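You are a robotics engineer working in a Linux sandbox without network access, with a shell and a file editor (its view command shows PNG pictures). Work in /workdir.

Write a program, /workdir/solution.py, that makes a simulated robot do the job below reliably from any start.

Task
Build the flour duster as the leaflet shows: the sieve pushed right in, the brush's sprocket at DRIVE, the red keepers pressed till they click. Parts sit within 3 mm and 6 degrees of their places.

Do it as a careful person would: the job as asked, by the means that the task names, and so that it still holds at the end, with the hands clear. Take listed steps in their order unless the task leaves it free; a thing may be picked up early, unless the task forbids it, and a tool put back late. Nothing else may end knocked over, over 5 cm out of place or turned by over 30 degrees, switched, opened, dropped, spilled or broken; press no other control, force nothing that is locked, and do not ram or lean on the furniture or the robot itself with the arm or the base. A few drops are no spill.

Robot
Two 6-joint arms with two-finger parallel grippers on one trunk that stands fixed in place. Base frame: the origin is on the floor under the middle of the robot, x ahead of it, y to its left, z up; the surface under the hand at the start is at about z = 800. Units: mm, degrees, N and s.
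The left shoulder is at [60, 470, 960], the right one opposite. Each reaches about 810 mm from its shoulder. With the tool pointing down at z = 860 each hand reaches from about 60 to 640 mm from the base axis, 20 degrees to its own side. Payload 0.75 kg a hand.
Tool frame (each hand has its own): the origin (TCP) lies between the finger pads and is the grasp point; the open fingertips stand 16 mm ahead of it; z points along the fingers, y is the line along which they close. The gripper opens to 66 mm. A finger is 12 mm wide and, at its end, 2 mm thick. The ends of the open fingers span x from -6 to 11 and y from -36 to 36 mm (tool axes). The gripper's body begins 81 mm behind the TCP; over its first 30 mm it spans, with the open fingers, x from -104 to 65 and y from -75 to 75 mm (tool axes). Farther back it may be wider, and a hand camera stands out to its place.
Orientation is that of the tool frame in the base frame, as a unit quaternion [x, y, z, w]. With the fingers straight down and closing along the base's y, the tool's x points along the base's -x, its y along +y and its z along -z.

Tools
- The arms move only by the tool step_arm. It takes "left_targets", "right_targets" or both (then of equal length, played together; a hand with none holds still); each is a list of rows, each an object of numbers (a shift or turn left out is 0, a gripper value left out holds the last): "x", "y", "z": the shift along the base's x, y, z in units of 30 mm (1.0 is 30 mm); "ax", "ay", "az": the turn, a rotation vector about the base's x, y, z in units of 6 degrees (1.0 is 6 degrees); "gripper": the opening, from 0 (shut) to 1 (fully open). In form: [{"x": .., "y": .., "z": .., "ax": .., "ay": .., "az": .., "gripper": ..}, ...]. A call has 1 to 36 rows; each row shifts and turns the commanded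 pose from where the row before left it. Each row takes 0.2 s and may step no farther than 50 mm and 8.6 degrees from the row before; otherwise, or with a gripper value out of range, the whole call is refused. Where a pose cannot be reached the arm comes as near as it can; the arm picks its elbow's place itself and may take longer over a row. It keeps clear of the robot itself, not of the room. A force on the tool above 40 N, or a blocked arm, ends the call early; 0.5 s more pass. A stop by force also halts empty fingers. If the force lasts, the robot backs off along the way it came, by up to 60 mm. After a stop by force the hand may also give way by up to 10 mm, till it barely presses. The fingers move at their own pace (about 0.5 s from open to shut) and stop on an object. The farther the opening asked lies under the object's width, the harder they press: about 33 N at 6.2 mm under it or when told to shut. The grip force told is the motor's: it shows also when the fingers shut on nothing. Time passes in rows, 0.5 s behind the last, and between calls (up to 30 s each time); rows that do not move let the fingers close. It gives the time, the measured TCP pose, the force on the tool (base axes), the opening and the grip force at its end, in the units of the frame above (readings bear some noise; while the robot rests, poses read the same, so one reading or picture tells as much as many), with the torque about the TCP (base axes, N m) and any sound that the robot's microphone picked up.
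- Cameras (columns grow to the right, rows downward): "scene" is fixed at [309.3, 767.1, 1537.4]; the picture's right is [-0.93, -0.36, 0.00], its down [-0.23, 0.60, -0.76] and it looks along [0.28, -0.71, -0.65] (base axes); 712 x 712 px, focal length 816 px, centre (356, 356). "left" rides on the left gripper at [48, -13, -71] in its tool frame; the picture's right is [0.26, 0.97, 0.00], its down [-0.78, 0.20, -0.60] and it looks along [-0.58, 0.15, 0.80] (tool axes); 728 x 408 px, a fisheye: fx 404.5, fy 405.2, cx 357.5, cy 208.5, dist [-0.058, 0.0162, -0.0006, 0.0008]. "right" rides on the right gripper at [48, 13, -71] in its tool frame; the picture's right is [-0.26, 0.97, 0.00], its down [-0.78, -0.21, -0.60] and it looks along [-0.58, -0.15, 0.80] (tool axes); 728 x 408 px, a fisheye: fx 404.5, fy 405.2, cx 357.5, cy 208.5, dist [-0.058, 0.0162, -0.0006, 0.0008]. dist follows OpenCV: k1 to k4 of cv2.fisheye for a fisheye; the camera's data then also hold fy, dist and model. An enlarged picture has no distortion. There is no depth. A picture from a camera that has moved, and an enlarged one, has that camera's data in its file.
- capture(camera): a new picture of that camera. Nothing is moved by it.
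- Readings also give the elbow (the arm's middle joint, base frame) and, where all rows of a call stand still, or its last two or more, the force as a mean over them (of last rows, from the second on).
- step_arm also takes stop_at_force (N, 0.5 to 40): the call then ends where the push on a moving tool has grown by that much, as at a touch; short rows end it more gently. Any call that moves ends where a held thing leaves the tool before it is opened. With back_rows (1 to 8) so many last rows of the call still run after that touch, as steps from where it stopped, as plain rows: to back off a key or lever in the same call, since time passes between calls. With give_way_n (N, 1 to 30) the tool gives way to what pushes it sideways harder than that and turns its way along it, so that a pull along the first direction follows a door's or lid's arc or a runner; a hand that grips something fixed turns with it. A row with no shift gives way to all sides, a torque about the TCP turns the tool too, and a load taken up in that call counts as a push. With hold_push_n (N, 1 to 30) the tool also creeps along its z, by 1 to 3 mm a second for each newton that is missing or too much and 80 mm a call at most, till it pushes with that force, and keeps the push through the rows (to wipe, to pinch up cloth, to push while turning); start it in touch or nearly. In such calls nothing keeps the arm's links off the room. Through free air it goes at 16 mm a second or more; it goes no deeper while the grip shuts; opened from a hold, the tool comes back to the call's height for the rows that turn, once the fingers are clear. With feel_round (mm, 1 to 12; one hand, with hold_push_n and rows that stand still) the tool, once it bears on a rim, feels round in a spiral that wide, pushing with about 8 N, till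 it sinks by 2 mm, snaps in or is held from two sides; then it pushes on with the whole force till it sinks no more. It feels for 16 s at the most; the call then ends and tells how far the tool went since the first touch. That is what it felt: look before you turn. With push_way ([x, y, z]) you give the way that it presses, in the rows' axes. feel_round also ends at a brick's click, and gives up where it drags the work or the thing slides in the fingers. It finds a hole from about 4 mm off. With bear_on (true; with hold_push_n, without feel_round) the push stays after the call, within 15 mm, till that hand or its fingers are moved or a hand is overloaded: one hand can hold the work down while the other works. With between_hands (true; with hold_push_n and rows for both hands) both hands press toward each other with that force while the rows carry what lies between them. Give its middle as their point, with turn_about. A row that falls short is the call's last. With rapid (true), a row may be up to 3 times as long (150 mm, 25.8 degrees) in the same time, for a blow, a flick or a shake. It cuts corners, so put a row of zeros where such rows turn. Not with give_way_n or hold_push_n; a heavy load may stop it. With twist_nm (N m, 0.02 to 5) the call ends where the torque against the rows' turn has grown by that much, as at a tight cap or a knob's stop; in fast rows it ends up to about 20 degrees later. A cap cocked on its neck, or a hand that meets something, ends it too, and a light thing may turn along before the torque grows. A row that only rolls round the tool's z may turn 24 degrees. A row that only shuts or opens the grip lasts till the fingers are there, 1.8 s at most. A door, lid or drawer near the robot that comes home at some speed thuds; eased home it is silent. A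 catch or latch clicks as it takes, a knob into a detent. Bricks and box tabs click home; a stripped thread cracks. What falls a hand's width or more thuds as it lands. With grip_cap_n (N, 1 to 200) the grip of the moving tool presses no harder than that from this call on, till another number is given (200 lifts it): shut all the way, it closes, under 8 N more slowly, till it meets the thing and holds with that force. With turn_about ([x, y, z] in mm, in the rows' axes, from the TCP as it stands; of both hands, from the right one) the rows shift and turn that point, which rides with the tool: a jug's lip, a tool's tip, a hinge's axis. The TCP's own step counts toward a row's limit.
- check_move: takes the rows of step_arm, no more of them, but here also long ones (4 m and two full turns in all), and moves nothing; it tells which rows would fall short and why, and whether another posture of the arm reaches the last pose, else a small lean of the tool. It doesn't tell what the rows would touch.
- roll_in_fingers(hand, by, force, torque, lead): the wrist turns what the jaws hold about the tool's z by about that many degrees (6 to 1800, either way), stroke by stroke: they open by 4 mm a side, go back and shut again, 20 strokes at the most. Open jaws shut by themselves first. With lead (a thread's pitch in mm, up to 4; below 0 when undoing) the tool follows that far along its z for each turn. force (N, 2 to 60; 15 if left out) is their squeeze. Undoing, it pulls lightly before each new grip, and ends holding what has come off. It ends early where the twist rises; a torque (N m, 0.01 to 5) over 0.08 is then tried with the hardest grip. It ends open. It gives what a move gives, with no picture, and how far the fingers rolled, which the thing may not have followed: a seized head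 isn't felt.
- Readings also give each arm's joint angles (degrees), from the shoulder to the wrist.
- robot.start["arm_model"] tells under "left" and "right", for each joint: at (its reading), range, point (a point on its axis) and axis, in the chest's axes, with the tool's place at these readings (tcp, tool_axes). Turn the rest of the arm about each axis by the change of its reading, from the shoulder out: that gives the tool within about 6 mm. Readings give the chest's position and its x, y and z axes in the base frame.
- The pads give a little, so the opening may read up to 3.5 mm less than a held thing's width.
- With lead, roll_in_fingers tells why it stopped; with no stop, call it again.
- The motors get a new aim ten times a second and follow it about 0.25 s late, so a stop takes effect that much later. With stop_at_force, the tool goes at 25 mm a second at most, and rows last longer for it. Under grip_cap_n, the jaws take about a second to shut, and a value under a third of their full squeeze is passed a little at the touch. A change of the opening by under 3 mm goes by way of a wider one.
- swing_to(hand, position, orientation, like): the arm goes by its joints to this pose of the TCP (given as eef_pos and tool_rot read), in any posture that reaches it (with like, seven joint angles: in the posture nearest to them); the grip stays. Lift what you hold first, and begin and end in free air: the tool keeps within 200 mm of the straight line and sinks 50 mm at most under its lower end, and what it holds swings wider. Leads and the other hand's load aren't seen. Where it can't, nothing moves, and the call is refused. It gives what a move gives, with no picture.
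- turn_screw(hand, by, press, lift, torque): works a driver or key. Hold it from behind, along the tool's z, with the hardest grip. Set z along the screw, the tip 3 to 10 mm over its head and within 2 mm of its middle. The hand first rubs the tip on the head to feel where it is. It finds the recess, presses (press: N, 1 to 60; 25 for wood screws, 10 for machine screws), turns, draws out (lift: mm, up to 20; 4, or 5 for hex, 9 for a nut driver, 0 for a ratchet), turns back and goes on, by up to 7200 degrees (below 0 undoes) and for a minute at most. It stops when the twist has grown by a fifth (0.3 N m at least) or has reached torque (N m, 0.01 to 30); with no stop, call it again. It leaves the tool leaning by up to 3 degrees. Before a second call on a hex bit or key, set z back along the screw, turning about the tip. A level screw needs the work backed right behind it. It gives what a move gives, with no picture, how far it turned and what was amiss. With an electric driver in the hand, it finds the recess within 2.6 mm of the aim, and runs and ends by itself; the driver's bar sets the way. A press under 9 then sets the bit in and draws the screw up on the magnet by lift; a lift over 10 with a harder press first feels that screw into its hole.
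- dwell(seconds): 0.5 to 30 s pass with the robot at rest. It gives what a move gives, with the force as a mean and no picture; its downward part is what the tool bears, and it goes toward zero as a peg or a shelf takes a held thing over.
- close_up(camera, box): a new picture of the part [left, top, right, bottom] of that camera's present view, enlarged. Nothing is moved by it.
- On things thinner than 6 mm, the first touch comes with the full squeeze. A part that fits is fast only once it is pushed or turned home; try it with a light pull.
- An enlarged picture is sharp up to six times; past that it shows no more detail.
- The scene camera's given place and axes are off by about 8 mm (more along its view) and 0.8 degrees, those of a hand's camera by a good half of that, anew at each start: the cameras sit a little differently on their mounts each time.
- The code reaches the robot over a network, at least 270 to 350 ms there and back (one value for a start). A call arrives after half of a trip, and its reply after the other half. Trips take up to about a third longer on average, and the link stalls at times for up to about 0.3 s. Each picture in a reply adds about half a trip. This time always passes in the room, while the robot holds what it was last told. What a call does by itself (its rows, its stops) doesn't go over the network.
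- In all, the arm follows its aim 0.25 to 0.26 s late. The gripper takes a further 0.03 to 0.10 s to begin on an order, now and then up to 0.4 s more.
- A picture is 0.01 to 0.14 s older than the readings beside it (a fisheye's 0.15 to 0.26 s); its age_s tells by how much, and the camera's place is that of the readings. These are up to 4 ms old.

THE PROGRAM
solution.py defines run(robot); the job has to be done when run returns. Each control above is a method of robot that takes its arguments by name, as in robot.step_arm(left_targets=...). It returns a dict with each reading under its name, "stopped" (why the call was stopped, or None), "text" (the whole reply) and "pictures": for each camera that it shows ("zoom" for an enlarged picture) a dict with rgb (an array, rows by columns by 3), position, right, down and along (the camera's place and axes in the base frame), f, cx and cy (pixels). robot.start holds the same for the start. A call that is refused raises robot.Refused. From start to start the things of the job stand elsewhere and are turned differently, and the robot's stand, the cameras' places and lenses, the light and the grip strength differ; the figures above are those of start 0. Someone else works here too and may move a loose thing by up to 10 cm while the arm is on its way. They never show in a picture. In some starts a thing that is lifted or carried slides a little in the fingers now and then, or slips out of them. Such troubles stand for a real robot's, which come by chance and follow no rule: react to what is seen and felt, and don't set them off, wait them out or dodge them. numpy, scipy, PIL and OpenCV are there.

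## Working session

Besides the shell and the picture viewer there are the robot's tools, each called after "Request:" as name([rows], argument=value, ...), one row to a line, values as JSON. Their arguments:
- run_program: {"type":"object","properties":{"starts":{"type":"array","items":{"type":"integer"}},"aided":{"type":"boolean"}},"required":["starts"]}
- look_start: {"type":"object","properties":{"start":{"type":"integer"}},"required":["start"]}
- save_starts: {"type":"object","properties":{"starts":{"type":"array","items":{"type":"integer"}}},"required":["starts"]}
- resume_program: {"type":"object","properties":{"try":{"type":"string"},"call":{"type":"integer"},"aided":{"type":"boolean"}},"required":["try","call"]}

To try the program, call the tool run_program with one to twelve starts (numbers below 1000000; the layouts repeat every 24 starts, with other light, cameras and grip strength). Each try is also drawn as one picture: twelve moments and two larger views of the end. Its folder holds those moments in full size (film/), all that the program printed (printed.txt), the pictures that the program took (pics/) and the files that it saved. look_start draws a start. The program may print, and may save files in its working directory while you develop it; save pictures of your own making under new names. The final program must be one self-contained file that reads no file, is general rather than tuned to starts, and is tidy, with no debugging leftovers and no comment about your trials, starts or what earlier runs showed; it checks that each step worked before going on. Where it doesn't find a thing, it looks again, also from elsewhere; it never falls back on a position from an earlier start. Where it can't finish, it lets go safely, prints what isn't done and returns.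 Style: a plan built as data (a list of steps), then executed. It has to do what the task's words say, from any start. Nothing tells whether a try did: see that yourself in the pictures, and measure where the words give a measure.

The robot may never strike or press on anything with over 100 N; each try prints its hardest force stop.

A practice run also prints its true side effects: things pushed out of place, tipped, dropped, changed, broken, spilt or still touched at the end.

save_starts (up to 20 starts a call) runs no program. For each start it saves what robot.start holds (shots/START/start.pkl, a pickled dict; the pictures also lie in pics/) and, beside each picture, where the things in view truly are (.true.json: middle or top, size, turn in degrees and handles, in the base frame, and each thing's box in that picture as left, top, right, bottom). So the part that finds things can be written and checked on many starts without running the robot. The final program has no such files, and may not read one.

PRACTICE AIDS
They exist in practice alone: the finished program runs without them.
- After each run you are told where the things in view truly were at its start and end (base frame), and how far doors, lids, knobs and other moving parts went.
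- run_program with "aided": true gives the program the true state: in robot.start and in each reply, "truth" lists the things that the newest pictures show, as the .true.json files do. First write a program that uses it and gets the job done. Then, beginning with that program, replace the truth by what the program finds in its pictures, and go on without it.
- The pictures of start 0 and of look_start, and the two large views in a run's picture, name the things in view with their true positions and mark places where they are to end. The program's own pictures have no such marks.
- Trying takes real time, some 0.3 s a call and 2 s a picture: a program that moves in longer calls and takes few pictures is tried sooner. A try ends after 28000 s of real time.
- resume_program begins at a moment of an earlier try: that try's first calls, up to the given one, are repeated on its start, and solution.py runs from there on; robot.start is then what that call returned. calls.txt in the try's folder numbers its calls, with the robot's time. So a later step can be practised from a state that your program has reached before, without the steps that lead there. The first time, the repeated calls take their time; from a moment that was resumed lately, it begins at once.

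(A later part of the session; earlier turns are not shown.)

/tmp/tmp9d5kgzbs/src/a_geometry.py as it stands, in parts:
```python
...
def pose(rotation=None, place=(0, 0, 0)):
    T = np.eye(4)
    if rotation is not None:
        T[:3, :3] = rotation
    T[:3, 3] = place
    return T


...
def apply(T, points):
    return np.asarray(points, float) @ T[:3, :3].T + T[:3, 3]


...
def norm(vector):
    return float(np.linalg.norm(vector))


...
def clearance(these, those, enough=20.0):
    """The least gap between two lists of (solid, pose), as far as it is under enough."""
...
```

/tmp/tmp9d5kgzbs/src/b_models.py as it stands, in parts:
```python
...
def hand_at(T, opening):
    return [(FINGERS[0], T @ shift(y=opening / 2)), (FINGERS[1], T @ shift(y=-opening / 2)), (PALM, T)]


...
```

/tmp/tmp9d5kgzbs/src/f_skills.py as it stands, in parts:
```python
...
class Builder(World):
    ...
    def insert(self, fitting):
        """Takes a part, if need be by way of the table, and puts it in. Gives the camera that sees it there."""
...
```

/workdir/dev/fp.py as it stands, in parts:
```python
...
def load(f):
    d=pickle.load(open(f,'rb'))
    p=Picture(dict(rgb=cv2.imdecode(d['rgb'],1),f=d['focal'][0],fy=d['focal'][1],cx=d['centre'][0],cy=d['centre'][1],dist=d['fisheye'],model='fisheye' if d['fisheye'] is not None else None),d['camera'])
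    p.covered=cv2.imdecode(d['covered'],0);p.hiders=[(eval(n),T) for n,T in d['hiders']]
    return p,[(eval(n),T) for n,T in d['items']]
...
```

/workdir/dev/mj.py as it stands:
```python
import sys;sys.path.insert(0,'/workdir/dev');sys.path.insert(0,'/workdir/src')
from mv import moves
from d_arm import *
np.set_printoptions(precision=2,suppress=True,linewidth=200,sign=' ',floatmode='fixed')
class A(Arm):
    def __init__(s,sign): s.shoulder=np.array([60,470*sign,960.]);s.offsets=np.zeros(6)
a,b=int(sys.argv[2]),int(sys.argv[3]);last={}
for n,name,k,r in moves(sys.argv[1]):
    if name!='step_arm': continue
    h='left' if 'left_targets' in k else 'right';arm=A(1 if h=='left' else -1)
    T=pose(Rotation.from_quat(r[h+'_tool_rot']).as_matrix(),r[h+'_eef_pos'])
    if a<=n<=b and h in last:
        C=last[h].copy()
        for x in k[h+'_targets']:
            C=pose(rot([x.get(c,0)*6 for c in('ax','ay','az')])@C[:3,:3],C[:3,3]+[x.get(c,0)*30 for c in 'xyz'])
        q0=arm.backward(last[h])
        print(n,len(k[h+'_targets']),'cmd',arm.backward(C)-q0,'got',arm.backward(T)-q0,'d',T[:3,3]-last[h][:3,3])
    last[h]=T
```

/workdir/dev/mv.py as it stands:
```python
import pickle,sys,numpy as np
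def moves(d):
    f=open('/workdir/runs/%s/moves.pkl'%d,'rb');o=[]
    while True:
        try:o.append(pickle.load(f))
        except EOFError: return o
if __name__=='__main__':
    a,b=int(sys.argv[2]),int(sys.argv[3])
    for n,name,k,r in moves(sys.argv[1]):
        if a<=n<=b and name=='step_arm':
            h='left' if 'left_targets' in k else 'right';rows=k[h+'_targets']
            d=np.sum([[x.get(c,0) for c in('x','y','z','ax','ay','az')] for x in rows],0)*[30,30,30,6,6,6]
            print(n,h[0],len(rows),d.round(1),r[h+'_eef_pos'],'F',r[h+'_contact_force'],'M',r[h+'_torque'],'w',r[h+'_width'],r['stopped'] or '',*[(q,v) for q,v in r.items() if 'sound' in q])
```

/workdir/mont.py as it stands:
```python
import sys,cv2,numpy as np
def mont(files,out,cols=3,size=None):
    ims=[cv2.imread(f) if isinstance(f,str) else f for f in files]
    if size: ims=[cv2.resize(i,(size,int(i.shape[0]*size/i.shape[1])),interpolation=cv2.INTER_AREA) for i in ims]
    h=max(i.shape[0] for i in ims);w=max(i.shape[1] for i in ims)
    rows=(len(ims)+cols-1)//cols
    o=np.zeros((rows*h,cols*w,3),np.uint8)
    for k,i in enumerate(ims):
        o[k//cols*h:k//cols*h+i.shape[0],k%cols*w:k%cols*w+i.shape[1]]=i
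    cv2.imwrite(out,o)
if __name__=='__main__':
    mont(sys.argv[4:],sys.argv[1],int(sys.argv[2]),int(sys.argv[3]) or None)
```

```bash
cd /workdir; for s in 1 7 16; do echo "=== $s"; awk '/== step 8/,/== step 9/' runs/025_start$s/trace.txt | cut -c1-190 | grep -v "spot\|ray" | head -34 | tail -n +2; done
```

```text
=== 1
[122 290s] take brush right w41 pad [0. 0. 0.] tilt 23 q [ 18.  34.  85.  25.  52. -75.]
[124 295s] refine brush right 1.86 (531.6 -245.8 34.8 y-101.6 t0.1) err [ 0.6 -5.7  1.8] y-1 tilt 11 0.3s
[128 301s]   reach 2 [-0.4 -0.1 -0.5] (1.3, 2)
[129 303s]   took w 39.8
[130 304s] insert brush q [ 62.  44.  63. -13.  54.  33.]
[133 314s] trough by left 0.46 moved [ 1.  -0.1 -0.6 -0.2 -0.1 -0. ] (379.3 47.5 -0.2 y-146.1 t0.2) err [ 4.5 -3.6 -0.2] y-0 tilt 0
[133 314s] hold brush True 0.44 w39.8 moved [ 3.6 -2.9  6.5 -2.6  0.2  0.6] err [ 4.9 -4.2  0.8] y-0 tilt 8
[134 318s] OUT OF REACH row 6 (row 6: the arm would meet the other arm; short by 5.0 mm and 2.0 degrees)
[135 318s] trough by left 0.47 moved [-0.7 -0.4  0.5  0.1  0.2  0.2] (380.0 48.3 0.4 y-145.9 t0.1) err [ 5.  -2.8  0.4] y0 tilt 0
[135 318s] hold brush True 0.33 w39.8 moved [-1.3  1.2 -0.6 -0.2 -0.9 -0.6] err [ 4.1 -2.6  2.6] y0 tilt 8
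[135 318s]   fused err [ 3.6 -2.7  3. ] y-0 tilt 8 trough err [ 5.  -2.8  0.4] y0 tilt 0
[136 322s] OUT OF REACH row 1 (row 1: the arm would meet the other arm; short by 9.0 mm and 1.0 degrees)
[137 324s] OUT OF REACH row 4 (row 4: the arm would meet the other arm; short by 8.0 mm and 1.0 degrees)
[138 325s] OUT OF REACH row 1 (row 1: the arm would meet the other arm; short by 3.0 mm and 0.0 degrees)
[139 326s] OUT OF REACH row 1 (row 1: the arm would meet the other arm; short by 25.0 mm and 2.0 degrees)
[140 327s] OUT OF REACH row 1 (row 1: the arm would meet the other arm; short by 23.0 mm and 2.0 degrees)
[141 328s] OUT OF REACH row 1 (row 1: the arm would meet the other arm; short by 22.0 mm and 2.0 degrees)
[141 328s]   home_in 6 [ 0.7 -2.  -7. ] [-0.1  0.4  0.1]
[142 330s] OUT OF REACH row 4 (row 4: the arm would meet the other arm; short by 4.0 mm and 0.0 degrees)
[142 330s]   push lag [  0.7  -1.3 -16.1] F [6.1, 16.2, -1.5] w 39.8
[143 330s] OUT OF REACH row 1 (row 1: the arm would meet the other arm; short by 16.0 mm and 1.0 degrees)
[144 332s] OUT OF REACH row 1 (row 1: the arm would meet the other arm; short by 15.0 mm and 1.0 degrees)
[144 332s] PRINT lay the brush in: the brush does not go in
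[146 334s] insert brush q [ 63.  45.  60. -15.  58.  35.]
[150 344s] trough by left 0.49 moved [ 0.7 -0.3 -0.5  0.1 -0.  -0.2] (379.4 47.9 -0.1 y-146.1 t0.0) err [ 4.4 -3.1 -0.1] y-0 tilt 0
[150 344s] hold brush True 0.36 w39.8 moved [ 0.4 -0.5 -0.   0.2  0.1  0.1] err [ 4.5 -2.9  0.3] y-0 tilt 9
[151 350s] OUT OF REACH row 10 (row 10: the arm would meet the other arm; short by 7.0 mm and 3.0 degrees)
[152 350s] trough by left 0.53 moved [-0.7  0.4 -0.4  0.  -0.1  0.1] (380.1 47.9 -0.5 y-146.0 t0.1) err [ 5.2 -3.1 -0.5] y0 tilt 0
[152 350s] hold brush True 0.64 w39.8 moved [-1.4 -5.   2.4  0.1  0.8  0.1] err [ 5.1 -2.9  0.9] y-0 tilt 8
[152 350s]   fused err [ 3.  -0.3  2.5] y-0 tilt 8 trough err [ 5.2 -3.1 -0.5] y0 tilt 0
[153 352s] OUT OF REACH row 1 (row 1: the arm would meet the other arm; short by 8.0 mm and 1.0 degrees)
[154 353s] OUT OF REACH row 1 (row 1: the arm would meet the other arm; short by 20.0 mm and 2.0 degrees)
[155 354s] OUT OF REACH row 1 (row 1: the arm would meet the other arm; short by 20.0 mm and 2.0 degrees)
=== 7
[221 485s] take brush right w41 pad [0. 0. 0.] tilt 23 q [  3.  38.  78.  25.  65. -98.]
[223 491s] refine brush right 1.87 (562.0 -363.4 33.2 y-89.9 t0.1) err [-4.  -4.4  0.2] y0 tilt 11 0.2s
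[225 495s]   reach 1 [-0.7 -0.3 -0.7] (2,)
[228 499s]   reach 2 [-0.7  1.8 -0.3] (1.3, 2)
[229 501s]   took w 40.0
[230 502s] insert brush q [ 60.  39.  72. -13.  50.  33.]
[233 514s] trough by left 0.46 moved [ 1.   0.4 -1.4 -0.  -0.3 -0.1] (382.9 17.3 -1.4 y-146.0 t0.1) err [-4.1 -4.6 -1.4] y0 tilt 0
[233 514s] hold brush True 0.31 w40.0 moved [ 1.5 -1.8  8.2 -2.7 -0.1  0.9] err [-4.9 -3.7  0.1] y0 tilt 8
[235 520s] trough by left 0.41 moved [-1.6 -0.5  0.7 -0.2  0.  -0.1] (383.7 19.0 -0.8 y-146.1 t0.1) err [-3.2 -3.1 -0.8] y-0 tilt 0
[235 520s] hold brush True 0.47 w40.0 moved [-0.1 -1.3  2.1  0.2  0.6  0.6] err [-3.5 -4.4 -0.7] y-0 tilt 8
[235 520s]   fused err [-4.2 -3.8  0.4] y-0 tilt 8 trough err [-3.2 -3.1 -0.8] y-0 tilt 0
[238 528s]   home_in 3 [ 0.4 -0.5 -1.7] [-0.5  0.  -0.2]
[239 530s]   push lag [0.7 2.1 2.7] F [-3.2, -6.2, -1.0] w 40.0
[240 532s]   push lag [0.6 0.8 1.5] F [1.0, 2.2, 0.3] w 40.0
[244 536s] trough by left 0.41 moved [-0.1 -0.1  0.3  0.1 -0.  -0. ] (383.8 19.0 -0.5 y-146.1 t0.1) err [-3.2 -3.  -0.5] y-0 tilt 0
[244 536s] INSPECT brush left 0.41 [ 2.9  0.8  2.7 -0.  -1.7  0.5] err [-3.2 -4.  -0.3] y-1 tilt 6
[247 545s] trough by right 0.54 moved [-0.2 -1.6  1.3 -0.   0.2  0.2] (383.3 20.5 0.9 y-145.9 t0.1) err [-3.8 -1.5  0.9] y0 tilt 0
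[247 545s] INSPECT brush right 0.22 [-0.3 -1.3 -0.8 -0.  -0.8 -0.1] err [-2.5  0.9 -2.6] y-1 tilt 6
[250 556s] trough by left 0.55 moved [ 1.1  2.5 -3.1 -0.   0.  -0. ] (383.8 17.8 -2.2 y-145.9 t0.1) err [-3.3 -4.2 -2.2] y0 tilt 0
[250 556s] INSPECT brush left 0.35 [ 2.  -1.8  5.1  0.  -1.   0.8] err [-4.1 -2.8  0.2] y-0 tilt 6
[250 556s]   MISFIT [3.8 3. ] [ 3.  -0.7  3.7  0.  -1.3  0.6]
[253 568s] trough by right 0.61 moved [-1.1 -2.7  2.6  0.1 -0.2  0.2] (383.1 20.4 0.3 y-145.7 t0.2) err [-3.9 -1.4  0.3] y0 tilt 0
[253 568s] INSPECT brush right 0.38 [ 2.8 -0.5  3.1 -0.1 -2.4  1. ] err [-4.6 -1.4  0.9] y0 tilt 6
[253 568s]   MISFIT [3.5 3. ] [ 3.  -0.4  3.4 -0.  -1.7  0.8]
[253 568s] PRINT lay the brush in: the brush does not sit in its place
[296 652s] PRINT lay the brush in: the brush is nowhere to be seen
[336 723s] PRINT lay the brush in: the brush is nowhere to be seen
[381 804s] PRINT lay the brush in: the brush is nowhere to be seen
[383 806s] PRINT Not done: lay the brush in
[384 809s] cpu 177
=== 16
[157 388s] take brush right w41 pad [0. 0. 0.] tilt 31 q [ 12.  47.  64.  33.  70. -98.]
[159 393s] refine brush right 1.85 (573.1 -258.3 35.1 y-82.5 t0.3) err [ 2.8 -1.3  2.2] y-0 tilt 11 0.2s
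[161 397s]   reach 1 [-0.7 -0.2 -1. ] (2,)
[164 401s]   reach 2 [ 1.7 -0.  -0.3] (1.3, 2)
[165 402s]   took w 39.8
[166 404s] insert brush q [ 62.  42.  68. -20.  44.  39.]
[169 416s] trough by left 0.48 moved [ 0.5 -0.5  0.4  0.  -0.1  0.2] (392.4 53.3 -0.2 y-145.5 t0.1) err [ 2.5  2.3 -0.2] y1 tilt 0
[169 416s] hold brush True 0.37 w39.8 moved [-2.5 -2.1  2.2 -3.2  0.   1. ] err [1.5 2.6 0.5] y1 tilt 8
[171 422s] trough by left 0.45 moved [ 0.4 -0.4 -0.2 -0.2  0.  -0.4] (391.7 53.7 -0.5 y-145.8 t0.2) err [ 1.8  2.6 -0.5] y0 tilt 0
[171 422s] hold brush True 0.53 w39.8 moved [ 1.7 -0.6  0.9  0.4  0.5  0.7] err [ 1.   1.5 -0.1] y0 tilt 8
[171 422s]   fused err [0.7 1.7 0.4] y1 tilt 8 trough err [ 1.8  2.6 -0.5] y0 tilt 0
[177 436s]   home_in 6 [1.6 1.7 2.2] [ 0.3 -0.1  0.2]
[178 438s]   push lag [-1.3 -0.7 -6.9] F [-0.4, -0.6, 1.2] w 39.8
[179 439s]   push lag [ 0.1 -0.8 -0.8] F [-1.4, -2.4, -0.4] w 39.8
[180 441s]   push lag [ 0.8  0.8 -1.1] F [1.2, 1.3, 1.2] w 39.8
[184 445s] trough by left 0.47 moved [-0.4 -0.3  0.   0.1 -0.  -0.1] (392.0 54.1 -0.4 y-146.0 t0.0) err [ 2.   3.1 -0.4] y0 tilt 0
[184 445s] INSPECT brush left 0.45 [ 2.8  0.6  2.9  0.  -1.7  0.5] err [ 1.9  1.2 -0.1] y-0 tilt 10
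[187 454s] trough by right 0.59 moved [-0.9 -2.1 -1.   0.2  0.1  0.1] (391.7 56.3 -1.4 y-145.9 t0.1) err [ 1.6  5.3 -1.4] y0 tilt 0
[187 454s] INSPECT brush right 0.26 [ 0.  -1.6 -0.5 -0.1 -1.   0. ] err [ 2.5  6.8 -4.5] y-1 tilt 10
[190 465s] trough by left 0.57 moved [ 1.4  3.2  0.4 -0.1 -0.2  0.3] (392.1 52.8 -1.1 y-145.6 t0.1) err [ 2.2  1.9 -1.1] y0 tilt 0
[190 465s] INSPECT brush left 0.40 [ 3.1 -0.4  3.1  0.  -1.9  0.1] err [ 1.3  0.7 -0.5] y-0 tilt 10
[190 465s]   MISFIT [3.6 3. ] [ 2.9 -0.5  3.4  0.  -1.8  0.3]
[193 475s] trough by right 0.49 moved [-1.6 -2.9 -0.6 -0.1  0.6 -0.2] (392.2 56.5 -1.6 y-145.7 t0.4) err [ 1.9  5.3 -1.7] y0 tilt 0
[193 475s] INSPECT brush right 0.21 [ 1.6  0.2  1.3  0.1 -1.4  0.2] err [ 2.5  4.3 -3. ] y-1 tilt 10
[193 475s]   MISFIT [3.6 3. ] [ 2.9 -0.5  3.4  0.  -1.8  0.3]
[193 475s] PRINT lay the brush in: the brush does not sit in its place
[197 483s] PRINT lay the brush in: no hand can take the brush
[240 568s] PRINT lay the brush in: the brush is nowhere to be seen
[301 676s] PRINT lay the brush in: the brush is nowhere to be seen
[303 679s] PRINT Not done: lay the brush in
[304 682s] cpu 181
```

```bash
cd /workdir; python dev/mj.py 025_start16 170 181; echo; python dev/mj.py 025_start7 235 241; grep -h "home_in" runs/025_start*/trace.txt | wc -l; for s in 1 3 4 5 7 10 11 16 19; do echo "s$s: $(grep -h "home_in\|insert" runs/025_start$s/trace.txt | sed 's/^\[[^]]*\] *//; s/insert \([a-z]*\) q.*/\1/; s/\] \[.*/]/; s/home_in//' | tr -s ' ' | tr '\n' ' ')"; done
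```

```text
170 14 cmd [-36.03 -27.43  29.61  40.58 -36.98 -97.98] got [-36.63 -26.27  28.99  43.24 -36.65 -99.78] d [-135.70  -49.70   -2.50]
172 5 cmd [ 0.75 -0.44  4.41 -2.39 -4.54  3.56] got [ 0.66 -0.56  4.53 -2.48 -4.37  3.63] d [ -4.60  -0.60 -15.60]
173 6 cmd [ 0.08 -0.20 -0.19 -0.07 -0.13 -0.10] got [-0.17 -0.15  0.46 -0.11 -0.90 -0.18] d [ 1.60  0.20 -0.20]
174 6 cmd [ 0.23 -0.07 -0.58  0.02  0.72  0.12] got [ 0.42  0.05 -0.78  0.36  0.89 -0.02] d [-3.90  2.70  3.10]
175 5 cmd [-0.16 -0.12  0.12 -0.30 -0.13  0.12] got [-0.15  0.10 -0.94 -0.28  0.51 -0.25] d [ 3.40  0.60  4.80]
176 5 cmd [-0.00 -0.23  1.08 -0.05 -0.65  0.39] got [-0.22 -0.04  1.59  0.05 -1.11  0.35] d [-0.20 -3.50 -8.70]
177 6 cmd [ 0.19 -0.15 -0.48 -0.09  0.43  0.02] got [ 0.33 -0.35  0.07 -0.28  0.44  0.42] d [-2.60  0.20  3.10]
178 4 cmd [ 0.17  0.61  1.30 -0.77 -1.70  0.89] got [-0.01  0.18  0.86 -0.75 -1.54  0.94] d [ 1.10  0.90 -4.90]
179 3 cmd [ 0.07  0.43  0.34  0.25 -0.14 -0.24] got [ 0.11  0.47  0.21 -0.03 -0.21 -0.20] d [-1.40  0.10 -6.10]
180 2 cmd [ 0.01  0.26  0.49 -0.49 -0.77  0.52] got [ 0.00  0.13  0.41  0.03 -0.27  0.07] d [-0.80 -0.80 -3.80]
181 2 cmd [-0.01 -1.21 -0.92  0.15  0.76 -0.46] got [ 0.03  0.00  0.10 -0.27  0.20  0.13] d [ 0.10 -1.10 -0.60]

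236 5 cmd [ 0.63 -0.66  3.70 -1.09 -3.35  1.49] got [ 0.77 -0.16  4.24 -1.80 -3.68  2.16] d [ -5.70  -2.60 -19.90]
237 6 cmd [-0.14 -0.72 -0.55  0.71  0.31 -0.42] got [-0.29 -1.27 -0.45  0.70  0.52 -0.30] d [  1.40   0.20  14.80]
238 5 cmd [ 0.13  0.38 -0.10  0.01 -0.19 -0.12] got [ 0.11  0.02  0.25  0.26 -0.68 -0.27] d [-1.20  2.10 -1.10]
239 5 cmd [ 0.17  0.73  1.84 -0.61 -2.48  0.98] got [ 0.02  0.77  2.16 -0.55 -2.36  0.93] d [ -0.60  -2.30 -18.40]
240 2 cmd [-0.02 -0.04  0.62 -0.21 -0.20  0.27] got [ 0.01  0.04  0.44 -0.03 -0.32 -0.02] d [-0.60 -0.80 -2.80]
241 2 cmd [ 0.00 -0.63 -0.08  0.14  0.09 -0.22] got [ 0.01 -0.06  0.14  0.08  0.18  0.11] d [-0.80 -0.90 -0.50]
34
s1: sieve  1 [-0.6 -0.3 -0.4] bearing  6 [-0.7 -0.4 -1.9] bearing  3 [ 0.1 0.6 -0.5] brush  6 [ 0.7 -2. -7. ] brush  6 [ -6. 4.9 -10. ] 
s3: sieve  1 [ 0.1 -0.9 0.8] bearing  1 [ 0.2 -0.4 3.1] bearing  4 [-0.1 -0.5 1.1] brush  4 [ 0.4 -0.4 0.2] keeper  2 [-0.2 -0. 0.3] keeper  2 [0.1 0. 0.8] lid  2 [ 0.1 -0.2 1.5] 
s4: sieve  2 [-0.9 2.6 -1.2] 
s5: sieve  2 [-0.1 0.8 0.7] bearing  6 [-0.5 -0. 0. ] 
s7: sieve  2 [-0.1 -0.6 -0.6] bearing  3 [ 0.3 -0.2 3.6] bearing  6 [-0.1 -1. -0.1] brush  3 [ 0.4 -0.5 -1.7] 
s10: sieve  2 [-0.3 -0.6 0. ] bearing  1 [-0.1 0.2 2.2] 
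s11: sieve  1 [ 0.3 -1.8 0.4] bearing  4 [ 0.4 0.3 -0.3] 
s16: sieve  2 [ 0.3 -0.3 0. ] bearing  6 [ 0.6 -0.5 0.4] bearing  2 [0. 0.3 1.2] brush  6 [1.6 1.7 2.2] 
s19: sieve sieve  1 [0.7 0.3 0.8] bearing  6 [-0.5 -0.2 -1.8] bearing  6 [ 0.5 -0.3 1.9] brush brush brush  6 [0.7 0.9 0. ] keeper  2 [-0.3 -0. 0.6] keeper  6 [-1. -1.5 2.3] lid  3 [0.5 0.4 1.7] 
```

```bash
cd /workdir; cat > /tmp/c.py <<'E'
import sys;sys.path.insert(0,'/workdir/dev');sys.path.insert(0,'/workdir/src')
from mv import moves
from d_arm import *
import glob
np.set_printoptions(precision=0,suppress=True,linewidth=200)
def seg(T,e): 
    w=apply(T,(0,0,-200));return np.linspace(apply(T,(0,0,-80)),w,13),np.linspace(w,e,30)
for run in sorted(glob.glob('/workdir/runs/025_*')):
    run=run.split('/')[-1];out=[]
    for n,name,k,r in moves(run):
        if name!='step_arm': continue
        Ts=[pose(Rotation.from_quat(r[h+'_tool_rot']).as_matrix(),r[h+'_eef_pos']) for h in('left','right')]
        a,b=seg(Ts[0],r['left_elbow']),seg(Ts[1],r['right_elbow'])
        d=[np.linalg.norm(p[:,None]-q,axis=2).min() for p in a for q in b]
        c=clearance(hand_at(Ts[0],66),hand_at(Ts[1],66),150)
        meet='meet' in r['text']
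        if min(d)<235 or meet:
            key=(round(min(d)/8),meet)
            if key not in out: print(run,n,np.array(d),'%.0f'%c,meet)
            out.append(key)
E
python /tmp/c.py
```

```text
025_start0 12 [223. 252. 223. 252.] 20 False
025_start0 35 [203. 236. 203. 236.] 22 False
025_start0 81 [209. 236. 209. 236.] 14 False
025_start0 131 [191. 278. 191. 278.] 51 False
025_start0 133 [186. 272. 186. 272.] 48 False
025_start0 136 [151. 241. 151. 241.] 27 False
025_start1 21 [223. 223. 255. 255.] 26 False
025_start1 47 [192. 290. 192. 290.] 70 False
025_start1 52 [157. 255. 157. 255.] 41 False
025_start1 70 [215. 301. 215. 301.] 31 False
025_start1 132 [178. 179. 245. 245.] 14 False
025_start1 134 [ 72.  72. 168. 163.] -5 True
025_start1 137 [ 65.  65. 167. 162.] -6 True
025_start1 145 [ 63.  63. 161. 157.] -5 False
025_start1 147 [211. 211. 254. 254.] 11 False
025_start1 151 [116. 151. 174. 174.] -3 True
025_start1 159 [115. 144. 177. 177.] -2 False
025_start1 160 [119. 143. 182. 182.] -53 False
025_start1 163 [118. 149. 180. 180.] -48 True
025_start1 179 [131. 165. 190. 190.] -35 False
025_start1 182 [202. 202. 243. 243.] 1 False
025_start10 12 [115. 175. 115. 175.] -19 False
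025_start10 23 [161. 162. 205. 205.] -14 False
025_start10 65 [222. 297. 222. 297.] 40 False
025_start10 67 [199. 274. 199. 274.] 25 False
025_start11 132 [211. 295. 211. 295.] 34 False
025_start16 85 [210. 304. 210. 304.] 69 False
025_start16 88 [203. 297. 203. 297.] 66 False
025_start16 90 [172. 268. 172. 268.] 46 False
025_start16 109 [218. 298. 219. 298.] 35 False
025_start16 167 [230. 230. 277. 277.] 21 False
025_start16 185 [222. 222. 256. 256.] 12 False
025_start19 12 [112. 177. 112. 177.] -26 False
025_start19 23 [183. 183. 210. 210.] 1 False
025_start19 65 [227. 227. 284. 284.] 47 False
025_start19 67 [228. 228. 285. 285.] 47 False
025_start19 100 [203. 295. 203. 295.] 6 False
025_start19 102 [211. 306. 211. 306.] 9 False
025_start19 103 [218. 316. 218. 316.] 12 False
025_start19 111 [163. 254. 163. 254.] 10 False
025_start19 113 [165. 260. 165. 260.] 14 False
025_start19 117 [173. 272. 173. 272.] 25 False
025_start19 119 [148. 242. 148. 242.] 7 False
025_start19 240 [195. 195. 246. 246.] 10 False
025_start22 1 [213. 235. 230. 239.] 58 False
025_start22 12 [189. 215. 189. 215.] 4 False
025_start22 21 [173. 173. 210. 210.] -4 False
025_start3 87 [234. 310. 249. 310.] 33 False
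025_start3 142 [196. 198. 262. 262.] 24 False
025_start5 12 [140. 185. 140. 185.] -9 False
025_start5 23 [208. 208. 239. 239.] 16 False
025_start5 101 [230. 230. 289. 289.] 28 False
025_start5 105 [226. 226. 273. 273.] 14 False
025_start5 141 [217. 297. 217. 297.] 38 False
025_start5 143 [196. 276. 196. 276.] 24 False
025_start7 14 [121. 177. 123. 177.] -27 False
025_start7 21 [134. 134. 186. 186.] -4 False
025_start7 164 [228. 308. 228. 308.] 39 False
025_start7 166 [205. 285. 205. 285.] 32 False
025_start7 208 [219. 267. 219. 267.] 16 False
025_start7 214 [234. 300. 234. 300.] 57 False
```

```bash
cd /workdir; for s in 5 7 19; do echo "=== $s"; grep -B9 -A12 -m1 STOPPED runs/025_start$s/trace.txt | cut -c1-170 | grep -v "  ray"; done; cat dev/mv.py
```

```text
=== 5
[71 176s]   took w 61.9
[72 181s]   push lag [2.7 4.2 0.9] F [-13.3, 8.2, 0.1] w 64.7
[73 183s]   push lag [3.5 3.5 1.9] F [10.9, -14.8, 3.9] w 64.8
[74 184s]   push lag [3.2 2.5 2.1] F [3.9, -10.4, 0.7] w 64.8
[79 193s] spot trough left 1.71 (386.3 42.9 -0.3 y-139.0 t0.1) err [-4.6 -1.1 -0.3] y-0 tilt 0 1.2s
[79 193s] stroke 2 of 2 to (385.0 50.0 0.0 y-146.0 t0.0) goal (385.0 50.0 0.0 y-146.0 t0.0)
[79 193s] take trough right w62 pad [40.  0. 79.] tilt 15 q [60. 38. 67. -6. 61. 22.]
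[82 201s] refine trough right 1.53 (387.2 45.3 1.6 y-139.2 t0.7) err [-3.4  1.   1.6] y-0 tilt 0 0.3s
[86 207s]   reach 3 [ 1.5 -2.1  2.3] (1.2,)
[89 211s] STOPPED stopped in row 3 (right hand): the force on the tool passed its limit at 40 N (the readings are from after the stop); the commanded pose is now the meas
[89 211s] PRINT bring the trough within reach: the right arm was stopped: stopped in row 3 (right hand): the force on the tool passed its limit at 40 N (the readings are 
[91 213s] stroke 2 of 2 to (385.0 50.0 0.0 y-146.0 t0.0) goal (385.0 50.0 0.0 y-146.0 t0.0)
[91 213s] take trough right w62 pad [40.  0. 79.] tilt 22 q [61. 33. 76. -9. 49. 25.]
[93 216s] refine trough right 1.63 (388.1 45.5 1.6 y-139.3 t0.7) err [-2.4  1.2  1.6] y-0 tilt 0 0.4s
[96 220s]   reach 2 [-0.6  0.3 -0.8] (1.2,)
[99 225s]   reach 2 [-0.2  1.  -0.5] (1.3, 2)
[100 226s]   took w 62.0
[101 228s]   push lag [ 4.   0.4 -0.5] F [-7.3, -16.4, 1.7] w 62.0
[102 229s]   push lag [ 3.6 -0.3 -0.2] F [-10.9, -18.5, 4.0] w 62.0
[107 235s] spot trough right 1.73 (380.2 52.4 0.4 y-144.5 t0.7) err [-1.6  2.9  0.4] y-0 tilt 0 1.4s
[107 235s] == step 5 push the sieve in
[110 244s] spot sieve left 1.84 (715.1 309.7 18.5 y90.5 t0.6) err [-5.9 -0.3  1.5] y-0 tilt 0 0.7s
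=== 7
[121 274s] move_aside 0.5s
[121 274s] take sieve left w3 pad [-72.   -8.8  12. ] tilt 45 q [-32.  55.  56.  47.  49. -77.]
[123 279s] refine sieve left 1.68 (738.1 258.3 16.5 y20.4 t0.3) err [-3.9 -2.7 -0.5] y0 tilt 0 0.3s
[127 286s]   reach 3 [3.  1.6 1.8] (2,)
[130 290s]   reach 2 [ 0.4  0.8 -0.4] (1.3, 2)
[131 291s]   took w 2.6
[132 293s] set_down sieve (580.0 -35.0 -0.5 y-90.0 t0.0) q [-29.  64.  41. -46.  59.  80.]
[133 296s] OUT OF REACH row 11 (row 11: the arm is stretched; short by 3.0 mm and 2.0 degrees)
[134 296s] hold sieve True 0.52 w2.6 moved [-0.6  0.2  0.2 -0.1 -0.1  0.2] err [-5.8 -1.2 -1.1] y0 tilt 25
[135 299s] STOPPED stopped in row 4 (left hand): the force on the tool passed its limit at 40 N (the readings are from after the stop); the commanded pose is now the meas
[135 299s] PRINT push the sieve in: the left arm was stopped: stopped in row 4 (left hand): the force on the tool passed its limit at 40 N (the readings are from after th
[137 301s] move_aside 0.5s
[137 301s] set_down sieve (580.0 -35.0 -0.5 y-90.0 t0.0) q [-29.  64.  41. -46.  59.  80.]
[138 304s] OUT OF REACH row 3 (row 3: the arm is stretched; short by 8.0 mm and 0.0 degrees)
[139 304s] hold sieve True 0.59 w2.6 moved [-0.4 -0.1  0.5 -0.5 -6.2 -0. ] err [-5.8  0.1 -1.2] y1 tilt 20
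[139 304s] PRINT push the sieve in: the sieve has shifted in the fingers
[141 307s] move_aside 0.3s
[141 307s] move_aside 1.0s
[141 307s] set_down sieve (335.0 347.7 30.3 y99.1 t20.2) q [ -38.   18.  105.   11.   73. -140.]
[143 313s] hold sieve True 0.56 w2.6 moved [ 1.7  1.3 -1.1  0.5  0.3  0.3] err [-5.8 -2.1  0. ] y-0 tilt 17
[144 316s]   reach 1 [-2.5 -1.3 -1.5] (3,)
[145 318s]   push lag [ 1.1 -1.1  2.5] F [1.3, -1.8, 3.3] w 2.6
=== 19
[102 245s]   reach 1 [-0.2 -0.4  0.1] (3,)
[103 247s]   push lag [-0.8 -1.6 -0.3] F [-3.7, 12.4, 4.6] w 31.2
[109 258s] spot sieve right 1.89 (336.3 -173.2 0.5 y-134.9 t0.4) err [4.3 1.8 0.5] y0 tilt 0 0.9s
[109 258s] take sieve left w32 pad [  0. -38.   9.] tilt 23 q [-71.  63.  34.  11.  62. -29.]
[112 266s] refine sieve left 2.03 (338.1 -174.1 -0.1 y-134.4 t0.2) err [ 6.1  0.8 -0.1] y1 tilt 0 0.2s
[115 271s]   reach 2 [ 1.4 -0.2  1.1] (2,)
[117 274s]   reach 1 [ 0.4  0.2 -0.8] (1.3, 2)
[118 276s]   took w 31.7
[119 277s] insert sieve q [-52.  19. 111.  -2.  28.   4.]
[120 279s] STOPPED stopped in row 3 (left hand): the force on the tool passed its limit at 40 N (the readings are from after the stop); the commanded pose is now the meas
[120 279s] PRINT push the sieve in: the left arm was stopped: stopped in row 3 (left hand): the force on the tool passed its limit at 40 N (the readings are from after th
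[122 281s] insert sieve q [-52.  19. 111.  -2.  28.   4.]
[125 291s] trough by right 0.46 moved [-1.1 -0.6 -0.4 -0.1 -0.  -0.1] (379.7 56.1 -0.6 y-144.2 t0.1) err [ 4.7  3.1 -0.6] y-0 tilt 0
[125 291s] hold sieve True 0.61 w31.7 moved [0.1 2.6 1.  0.8 2.3 0.4] err [4.2 2.5 0.4] y1 tilt 2
[125 291s]   fused err [4.2 2.5 0.4] y1 tilt 2 trough err [ 4.7  3.1 -0.6] y-0 tilt 0
[126 295s]   home_in 1 [0.7 0.3 0.8] [ 0.2 -0.5  0.1]
[127 298s]   push lag [-1.1  1.9 -1.6] F [-4.3, 6.8, 4.5] w 31.7
[128 298s] trough by right 0.47 moved [-0.   0.3 -0.2  0.1 -0.  -0. ] (379.9 55.9 -0.6 y-144.2 t0.0) err [ 4.9  2.9 -0.6] y-0 tilt 0
[129 304s]   push lag [ 0.9 -2.1 -0.9] F [-13.3, 17.5, 15.8] w 31.7
[133 308s] trough by right 0.42 moved [-0.   0.2  0.2 -0.   0.1 -0. ] (380.0 55.7 -0.4 y-144.3 t0.1) err [ 5.   2.7 -0.4] y-0 tilt 0
import pickle,sys,numpy as np
def moves(d):
    f=open('/workdir/runs/%s/moves.pkl'%d,'rb');o=[]
    while True:
        try:o.append(pickle.load(f))
        except EOFError: return o
if __name__=='__main__':
    a,b=int(sys.argv[2]),int(sys.argv[3])
    for n,name,k,r in moves(sys.argv[1]):
        if a<=n<=b and name=='step_arm':
            h='left' if 'left_targets' in k else 'right';rows=k[h+'_targets']
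            d=np.sum([[x.get(c,0) for c in('x','y','z','ax','ay','az')] for x in rows],0)*[30,30,30,6,6,6]
            print(n,h[0],len(rows),d.round(1),r[h+'_eef_pos'],'F',r[h+'_contact_force'],'M',r[h+'_torque'],'w',r[h+'_width'],r['stopped'] or '',*[(q,v) for q,v in r.items() if 'sound' in q])
```

```bash
cd /workdir; python dev/mv.py 025_start5 83 90 | cut -c1-200; python dev/mv.py 025_start7 130 140| cut -c1-200; python dev/mv.py 025_start19 117 123| cut -c1-200; python dev/mj.py 025_start19 118 121; awk '/== step 5/,/== step 6/' runs/025_start19/trace.txt | head -12 | cut -c1-150;  awk '/== step 5/,/== step 6/' runs/025_start7/trace.txt | tail -n +22 | cut -c1-150 | grep "take\|set_down\|PRINT\|MISF"; python mont.py v/a.png 2 640 runs/025_start7/fits/134_hold_sieve.jpg runs/025_start7/fits/139_hold_sieve.jpg
```

```text
83 r 3 [ 7.7  9.9 -6.   1.5 -0.3 -0. ] [351.7, 25.4, 913.0] F [-5.4, -10.6, -0.8] M [-0.23, 0.07, -0.04] w 65.9 
84 r 2 [-3.3 -1.8 10.1  0.7 -0.5 -0.1] [351.2, 24.6, 909.2] F [8.2, 14.9, -0.8] M [-0.23, 0.05, -0.02] w 65.9 
85 r 2 [ 0.6  1.7  8.6  0.5 -0.3 -0.3] [351.4, 24.5, 913.8] F [1.0, 0.0, -3.7] M [0.26, -0.05, 0.01] w 65.9 
86 r 2 [-1.7 -0.6 -1.4  0.1  0.2  0.3] [349.6, 25.8, 916.5] F [5.4, 11.4, -2.6] M [-0.06, -0.04, -0.03] w 65.9 
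87 r 5 [  4.2   0.  -35.9  -1.5   0.8   0.2] [352.0, 28.7, 911.0] F [-1.1, 2.2, 17.5] M [-0.75, 0.0, -0.31] w 65.9 
88 r 3 [  2.   -2.2 -17.3  -2.    0.6   0.1] [351.9, 29.1, 910.6] F [-12.6, -18.4, 24.0] M [-0.72, -0.2, -0.43] w 65.9 
89 r 3 [  2.   -0.6 -16.6  -0.9   0.7  -0.2] [353.3, 29.9, 911.0] F [1.4, 2.0, 0.0] M [-0.12, 0.11, -0.04] w 65.9 stopped in row 3 (right hand): the force on the tool passed its limit at 40 N (the rea
90 l 1 [0. 0. 0. 0. 0. 0.] [176.3, 193.1, 1053.5] F [0.9, -3.4, 3.0] M [0.2, 0.16, -0.01] w 65.9 
130 l 2 [-0.4  1.7 11.5 -0.5 -0.8  0.5] [671.8, 215.9, 843.0] F [9.9, -5.8, -2.5] M [-0.01, -0.04, -0.08] w 16.6 
131 l 1 [0 0 0 0 0 0] [671.7, 216.3, 842.8] F [10.2, -7.1, 0.1] M [0.04, -0.11, -0.02] w 2.6 
132 l 3 [ 0.6 -1.8 26.2 -0.2 -0.3  0.1] [669.6, 218.6, 854.5] F [3.5, -2.2, -7.6] M [-0.14, -0.05, -0.2] w 2.6 
133 l 28 [-100.7 -173.8  -38.5  -24.9   22.1 -105.4] [627.7, 164.0, 958.4] F [-5.7, 2.4, -1.7] M [0.02, -0.07, 0.01] w 2.6 
135 l 33 [ -54.6 -127.2 -126.4  -21.9  -10.7  -72.6] [622.9, 158.7, 907.8] F [-4.1, 3.0, -2.8] M [-0.06, 0.04, -0.05] w 2.6 stopped in row 4 (left hand): the force on the tool passed its limit at 40 N
136 l 1 [0. 0. 0. 0. 0. 0.] [620.3, 160.7, 895.3] F [20.1, -11.7, -1.9] M [0.07, 0.28, 0.02] w 2.6 
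137 r 1 [0. 0. 0. 0. 0. 0.] [163.2, -197.1, 1056.4] F [0.2, -0.4, 0.3] M [-0.13, 0.1, -0.01] w 65.9 
138 l 20 [ -49.7 -116.8  -69.6  -30.7   -7.7  -65.3] [613.6, 165.1, 987.1] F [-5.9, 2.2, -1.1] M [-0.01, -0.13, 0.01] w 2.6 
140 l 1 [0. 0. 0. 0. 0. 0.] [613.6, 165.2, 987.1] F [-4.2, 2.8, -0.8] M [0.01, -0.16, 0.0] w 2.6 
117 l 2 [-1.6 -1.  -6.4  0.8 -0.2 -0.2] [300.6, -154.6, 819.7] F [-4.5, 18.0, 0.8] M [-0.25, 0.06, -0.04] w 48.3 
118 l 1 [0 0 0 0 0 0] [300.8, -155.1, 819.8] F [-5.1, 17.8, 1.8] M [-0.29, 0.02, -0.07] w 31.7 
119 l 3 [ 1.8 -1.9 37.8 -1.3 -0.2  0.1] [301.3, -159.2, 854.2] F [-3.6, 14.0, -0.7] M [-0.15, -0.07, 0.0] w 31.7 
120 l 25 [-18.9 334.   -8.7   3.1   2.3 -12.1] [296.9, -146.6, 834.5] F [-0.3, 1.8, -0.2] M [0.22, 0.12, 0.03] w 31.7 stopped in row 3 (left hand): the force on the tool passed its limit at 40 N (the 
121 l 1 [0. 0. 0. 0. 0. 0.] [296.9, -147.0, 834.0] F [1.5, -5.5, 0.1] M [0.19, 0.14, 0.04] w 31.7 
122 r 1 [0. 0. 0. 0. 0. 0.] [173.6, -202.0, 1048.1] F [0.4, -2.3, -0.3] M [0.12, 0.02, 0.02] w 66.0 
123 l 26 [-13.6 322.9  18.1  -1.5   1.4 -11.7] [282.3, 174.6, 864.5] F [0.7, -0.3, 2.5] M [0.23, 0.11, -0.02] w 31.7 
118 1 cmd [ 0.00  0.00  0.00  0.00  0.00  0.00] got [-0.02  0.50 -1.02  0.02  0.60  0.12] d [ 0.20 -0.50  0.10]
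119 3 cmd [ 0.14 -2.46 -2.03 -0.50  3.06  0.87] got [-0.14 -2.16 -2.03 -0.09  3.25  0.30] d [ 0.50 -4.10 34.40]
120 25 cmd [ 19.60 -57.98 104.90 -12.60 -47.36  32.97] got [ 0.01  1.43  0.00 -0.45  2.51  1.16] d [ -4.40  12.60 -19.70]
121 1 cmd [ 0.00  0.00  0.00  0.00  0.00  0.00] got [ 0.01  0.05  0.00 -0.05 -0.13 -0.11] d [ 0.00 -0.40 -0.50]
[86 212s] == step 5 push the sieve in
[89 220s] spot sieve left 2.13 (698.9 151.1 17.0 y-92.1 t8.0) err [1.8 6.2 1.9] y-0 tilt 8 0.7s
[89 220s] move_aside 0.9s
[89 220s] take sieve left w32 pad [  0. -38.   9.] tilt 38 q [-36.  60.  43.  33.  52. -46.]
[91 225s] refine sieve left 1.82 (698.9 150.7 17.4 y-91.9 t8.2) err [1.9 5.7 2.3] y0 tilt 8 0.3s
[95 231s]   reach 3 [-1.6 -0.2 -2. ] (2,)
[97 234s]   reach 1 [0.3 0.6 0.1] (1.3, 2)
[98 236s]   took w 31.2
[99 237s] set_down sieve (335.0 -175.0 -0.5 y-135.0 t0.0) q [-73.  53.  60.  29.  36. -47.]
[101 242s] hold sieve True 0.44 w31.2 moved [ 0.5 -0.  -0.   0.1  0.3 -0.1] err [6.4 1.  0.2] y1 tilt 1
[102 245s]   reach 1 [-0.2 -0.4  0.1] (3,)
[103 247s]   push lag [-0.8 -1.6 -0.3] F [-3.7, 12.4, 4.6] w 31.2
[150 328s] take sieve left w32 pad [  0. -38.   9.] tilt 7 q [-18.  15. 121.  -7.  48. 159.]
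[170 376s]   MISFIT [-0.4  2.5] [-0.4  0.4  2.4 -0.1 -0.8  0.9]
```

View /workdir/v/a.png

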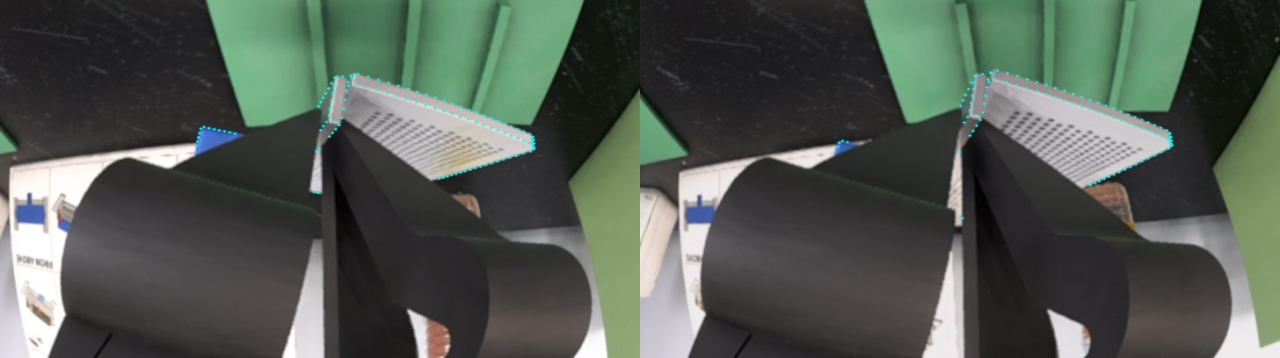

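```bash
cd /workdir; python - <<'E'
import sys;sys.path.insert(0,'dev')
from mv import moves
for n,name,k,r in moves('025_start7'):
    if n==133: print([q for q in r]);print(r['text'][:700])
E
cat dev/ed.py; python - <<'E'
import pickle
L=pickle.load(open('/workdir/dev/layouts.pkl','rb'))
print(type(L),len(L));print(L[0] if isinstance(L,list) else L[0])
E
for s in 3 19; do awk '/== step 8/,/== step 9/' runs/025_start$s/trace.txt | cut -c1-170 | grep -v "spot\|ray" | tail -22; done
```

```text
['stopped', 'text', 'time_s', 'left_eef_pos', 'left_tool_rot', 'left_contact_force', 'left_torque', 'left_width', 'left_grasp_force', 'left_joint angles', 'left_elbow', 'left hand out of reach, approached as far as the arm can', 'right_eef_pos', 'right_tool_rot', 'right_contact_force', 'right_torque', 'right_width', 'right_grasp_force', 'right_joint angles', 'right_elbow', "left joints allow a turn about the tool's z of", 'chest position', 'chest axes', 'truth']
time_s: 296.0
left_eef_pos: [627.7, 164.0, 958.4]
left_tool_rot: [0.165, 0.967, 0.015, 0.191]
left_contact_force: [-5.7, 2.4, -1.7]
left_torque: [0.02, -0.07, 0.01]
left_width: 2.6
left_grasp_force: 25.1
left_joint angles: [31.2, 58.8, 0.0, 15.9, -9.5, 85.4, 10.9]
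left_elbow: [304.4, 321.5, 1062.9]
left hand out of reach, approached as far as the arm can: row 11 (row 11: the arm is stretched; short by 3.0 mm and 2.0 degrees)
right_eef_pos: [163.1, -197.3, 1056.4]
right_tool_rot: [-0.001, 0.999, 0.024, -0.023]
right_contact_force: [0.7, 1.8, -1.2]
right_torque: [0.06, 0.01, 0.04]
right_width: 65.9
right_grasp_force: 0.1
right_joint angles: [66.9, -13.8, 0.0, 105.6, 3.5, 86.7, 66.6]
right_elbo
def sub(f,a,b,n=1):
    f='/workdir/'+f;s=open(f).read();assert a in s,(f,a);open(f,'w').write(s.replace(a,b,n))
def between(f,a,b,new):
    f='/workdir/'+f;s=open(f).read();i=s.index(a);j=s.index(b,i) if b else len(s);open(f,'w').write(s[:i]+new+s[j:])
<class 'list'> 24
[{'name': 'flour duster trough', 'centre': [600.0, -22.0, 844.0], 'size': [240.0, 120.0, 88.0], 'yaw': 129.0, 'tilt': 0, 'foot_top_z': [800.0, 888.0], 'box': [33, 179, 212, 307]}, {'name': 'sieve drawer', 'centre': [743.0, 353.0, 821.0], 'size': [178.0, 104.0, 14.0], 'yaw': -129.0, 'tilt': 8, 'foot_top_z': [800.0, 843.0], 'box': [319, 327, 435, 391]}, {'name': 'shaft bearing', 'centre': [356.0, 220.0, 809.0], 'size': [15.0, 32.0, 18.0], 'yaw': -60.0, 'tilt': 0, 'foot_top_z': [800.0, 818.0], 'box': [367, -9, 399, 39]}, {'name': 'shaft bearing', 'centre': [493.0, 164.0, 813.0], 'size': [15.0, 32.0, 18.0], 'yaw': 103.0, 'tilt': 16, 'foot_top_z': [800.0, 827.0], 'box': [261, 138, 285, 180]}, {'name': 'brush roller', 'centre': [521.0, -344.0, 833.0], 'size': [224.0, 41.0, 41.0], 'yaw': -85.0, 'tilt': 11, 'foot_top_z': [809.0, 857.0], 'box': [-77, 90, -35, 145]}, {'name': 'duster lid', 'centre': [636.0, -304.0, 824.0], 'size': [198.0, 64.0, 32.0], 'yaw': -110.0, 'tilt': 0, 'foot_top_z': [808.0, 840.0], 'box': [-79, 137, -49, 169]}, {'name': 'bearing keeper', 'centre': [511.0, 382.0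, 821.0], 'size': [15.0, 32.0, 27.0], 'yaw': 141.0, 'tilt': 0, 'foot_top_z': [808.0, 835.0]}, {'name': 'bearing keeper', 'centre': [428.0, 252.0, 813.0], 'size': [15.0, 32.0, 27.0], 'yaw': -37.0, 'tilt': 0, 'foot_top_z': [800.0, 827.0], 'box': [377, 88, 419, 139]}, {'name': 'green parts board', 'centre': [640.0, 270.0, 808.0], 'size': [256.0, 266.0, 17.0], 'yaw': -90.0, 'tilt': 0, 'foot_top_z': [800.0, 817.0], 'box': [228, 162, 484, 361]}]
[132 312s] take brush right w41 pad [0. 0. 0.] tilt 23 q [ 15.  40.  73.  25.  62. -85.]
[134 318s] refine brush right 1.88 (556.1 -257.8 34.4 y-91.2 t0.4) err [ 5.  -3.8  1.3] y-0 tilt 11 0.2s
[138 324s]   reach 2 [0.1 0.4 0.7] (1.3, 2)
[139 326s]   took w 39.6
[140 327s] insert brush q [ 61.  44.  63. -12.  54.  31.]
[143 337s] trough by left 0.45 moved [-0.2  0.3 -0.9  0.1 -0.3 -0.2] (384.1 46.4 -1.4 y-145.0 t0.1) err [ 5.  -0.5 -1.4] y-0 tilt 0
[143 337s] hold brush True 0.42 w39.6 moved [-0.1 -1.3  6.2 -2.6  0.2  0.7] err [ 4.8 -1.4 -0.7] y1 tilt 8
[145 343s] trough by left 0.46 moved [ 0.4  0.3 -0.1 -0.   0.2  0.2] (384.2 46.3 -1.5 y-144.8 t0.2) err [ 5.1 -0.8 -1.5] y0 tilt 0
[145 343s] hold brush True 0.36 w39.6 moved [ 0.7  0.3  1.  -0.1 -0.3 -0.3] err [ 4.5 -0.4 -0.9] y1 tilt 8
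[145 343s]   fused err [ 4.6 -0.7 -0.4] y1 tilt 8 trough err [ 5.1 -0.8 -1.5] y0 tilt 0
[149 354s]   home_in 4 [ 0.4 -0.4  0.2] [-0.1  0.1  0.1]
[150 355s]   push lag [ 0.6 -0.1 -5. ] F [-0.1, 1.9, 1.7] w 39.6
[151 357s]   push lag [-0.4  2.3  2.7] F [-7.1, -13.4, -2.4] w 39.6
[152 358s]   push lag [-0.1  0.1  0.7] F [2.0, 4.0, 0.9] w 39.6
[156 363s] trough by left 0.47 moved [ 0.1 -0.  -0.3  0.   0.  -0. ] (384.1 46.2 -1.8 y-144.8 t0.2) err [ 4.9 -0.8 -1.8] y0 tilt 0
[156 363s] INSPECT brush left 0.46 [-1.   0.4 -0.7 -0.1  0.  -0.2] err [ 4.9 -2.5 -2.2] y-0 tilt 11
[159 373s] trough by right 0.51 moved [-0.7  0.   1.5 -0.2 -0.  -0.2] (384.5 46.7 -0.3 y-145.0 t0.2) err [ 5.5 -0.5 -0.3] y-0 tilt 0
[159 373s] INSPECT brush right 0.19 [-2.  -0.3 -0.7  0.1  0.2 -0.1] err [ 5.8 -0.9 -0.8] y-0 tilt 11
[161 380s] trough by right 0.59 moved [ 0.5 -0.4  0.6  0.1 -0.2 -0. ] (383.8 46.5 0.2 y-145.1 t0.0) err [ 4.8 -0.5  0.2] y-0 tilt 0
[161 380s] INSPECT brush right 0.34 [-2.  -1.  -1.  -0.   0.7 -0.6] err [ 4.7 -0.4 -0.5] y-1 tilt 11
[161 380s]   MISFIT [-0.2  1.5] [-1.5 -0.3 -0.1 -0.   0.3 -0.4]
[161 380s] == step 9 click in the keeper opposite DRIVE
[250 577s]   reach 1 [-1.4  2.  -3.2] (3,)
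[251 578s]   push lag [ 0.1  0.6 -2.7] F [1.0, 0.9, 0.5] w 39.6
[256 585s] take brush right w41 pad [0. 0. 0.] tilt 23 q [ 47.  28. 100.  -2.  29.   4.]
[258 589s] refine brush right 1.93 (407.9 -102.3 21.7 y-135.5 t0.3) err [ 2.3 -0.8  0.7] y1 tilt 11 0.2s
[261 594s]   took w 39.3
[262 596s] insert brush q [ 60.  43.  64. -14.  54.  36.]
[265 605s] trough by left 0.52 moved [-1.2 -0.2  0.7 -0.   0.1  0. ] (399.1 32.8 0.7 y-149.8 t0.1) err [3.1 0.8 0.7] y0 tilt 0
[265 605s] hold brush True 0.31 w39.3 moved [ 1.6  0.2  2.7 -0.7  0.2  0.1] err [1.7 0.3 1.2] y1 tilt 10
[267 612s] trough by left 0.49 moved [-0.4 -0.6 -1.3 -0.2 -0.1 -0.2] (398.9 33.8 -0.7 y-150.0 t0.2) err [ 3.   1.6 -0.7] y-0 tilt 0
[267 612s] hold brush True 0.44 w39.3 moved [ 0.8 -0.6  3.  -0.1 -0.  -0.3] err [ 2.4 -0.  -0.9] y1 tilt 10
[267 612s]   fused err [1.6 0.6 0.2] y1 tilt 10 trough err [ 3.   1.6 -0.7] y-0 tilt 0
[273 625s]   home_in 6 [0.7 0.9 0. ] [0.2 0.3 0. ]
[274 627s]   push lag [ 0.5 -0.5 -2.6] F [0.2, 1.4, 2.1] w 39.3
[275 628s]   push lag [-0.4  0.2  0.2] F [1.1, 1.6, 1.8] w 39.3
[279 633s] trough by left 0.50 moved [-0.1 -0.2  0.5  0.  -0.  -0.1] (398.9 33.9 -0.2 y-150.1 t0.1) err [ 3.   1.9 -0.2] y-0 tilt 0
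[279 633s] INSPECT brush left 0.46 [-1.5  1.8 -0.6  0.1  0.3  0.4] err [ 2.8  0.5 -0.5] y0 tilt 11
[282 642s] trough by right 0.53 moved [-2.3  0.6 -1.1  0.   0.2  0.1] (401.4 34.7 -1.2 y-150.0 t0.2) err [ 5.3  2.5 -1.2] y-0 tilt 0
[282 642s] INSPECT brush right 0.27 [-1.9  0.7 -0.5  0.1  0.   0.1] err [ 5.   2.3 -1.5] y0 tilt 11
[284 649s] trough by right 0.65 moved [ 0.6 -0.9  0.8  0.2 -0.2  0.1] (400.3 34.8 -0.5 y-150.0 t0.1) err [ 4.3  2.9 -0.5] y0 tilt 0
[284 649s] INSPECT brush right 0.43 [-1.4 -0.6 -1.3 -0.1  0.4 -0.3] err [ 2.9  3.6 -1.5] y-0 tilt 11
[284 649s]   MISFIT [0.1 1.3] [-1.1  0.7  0.1  0.   0.4  0.1]
[284 649s] == step 9 click in the keeper opposite DRIVE
```

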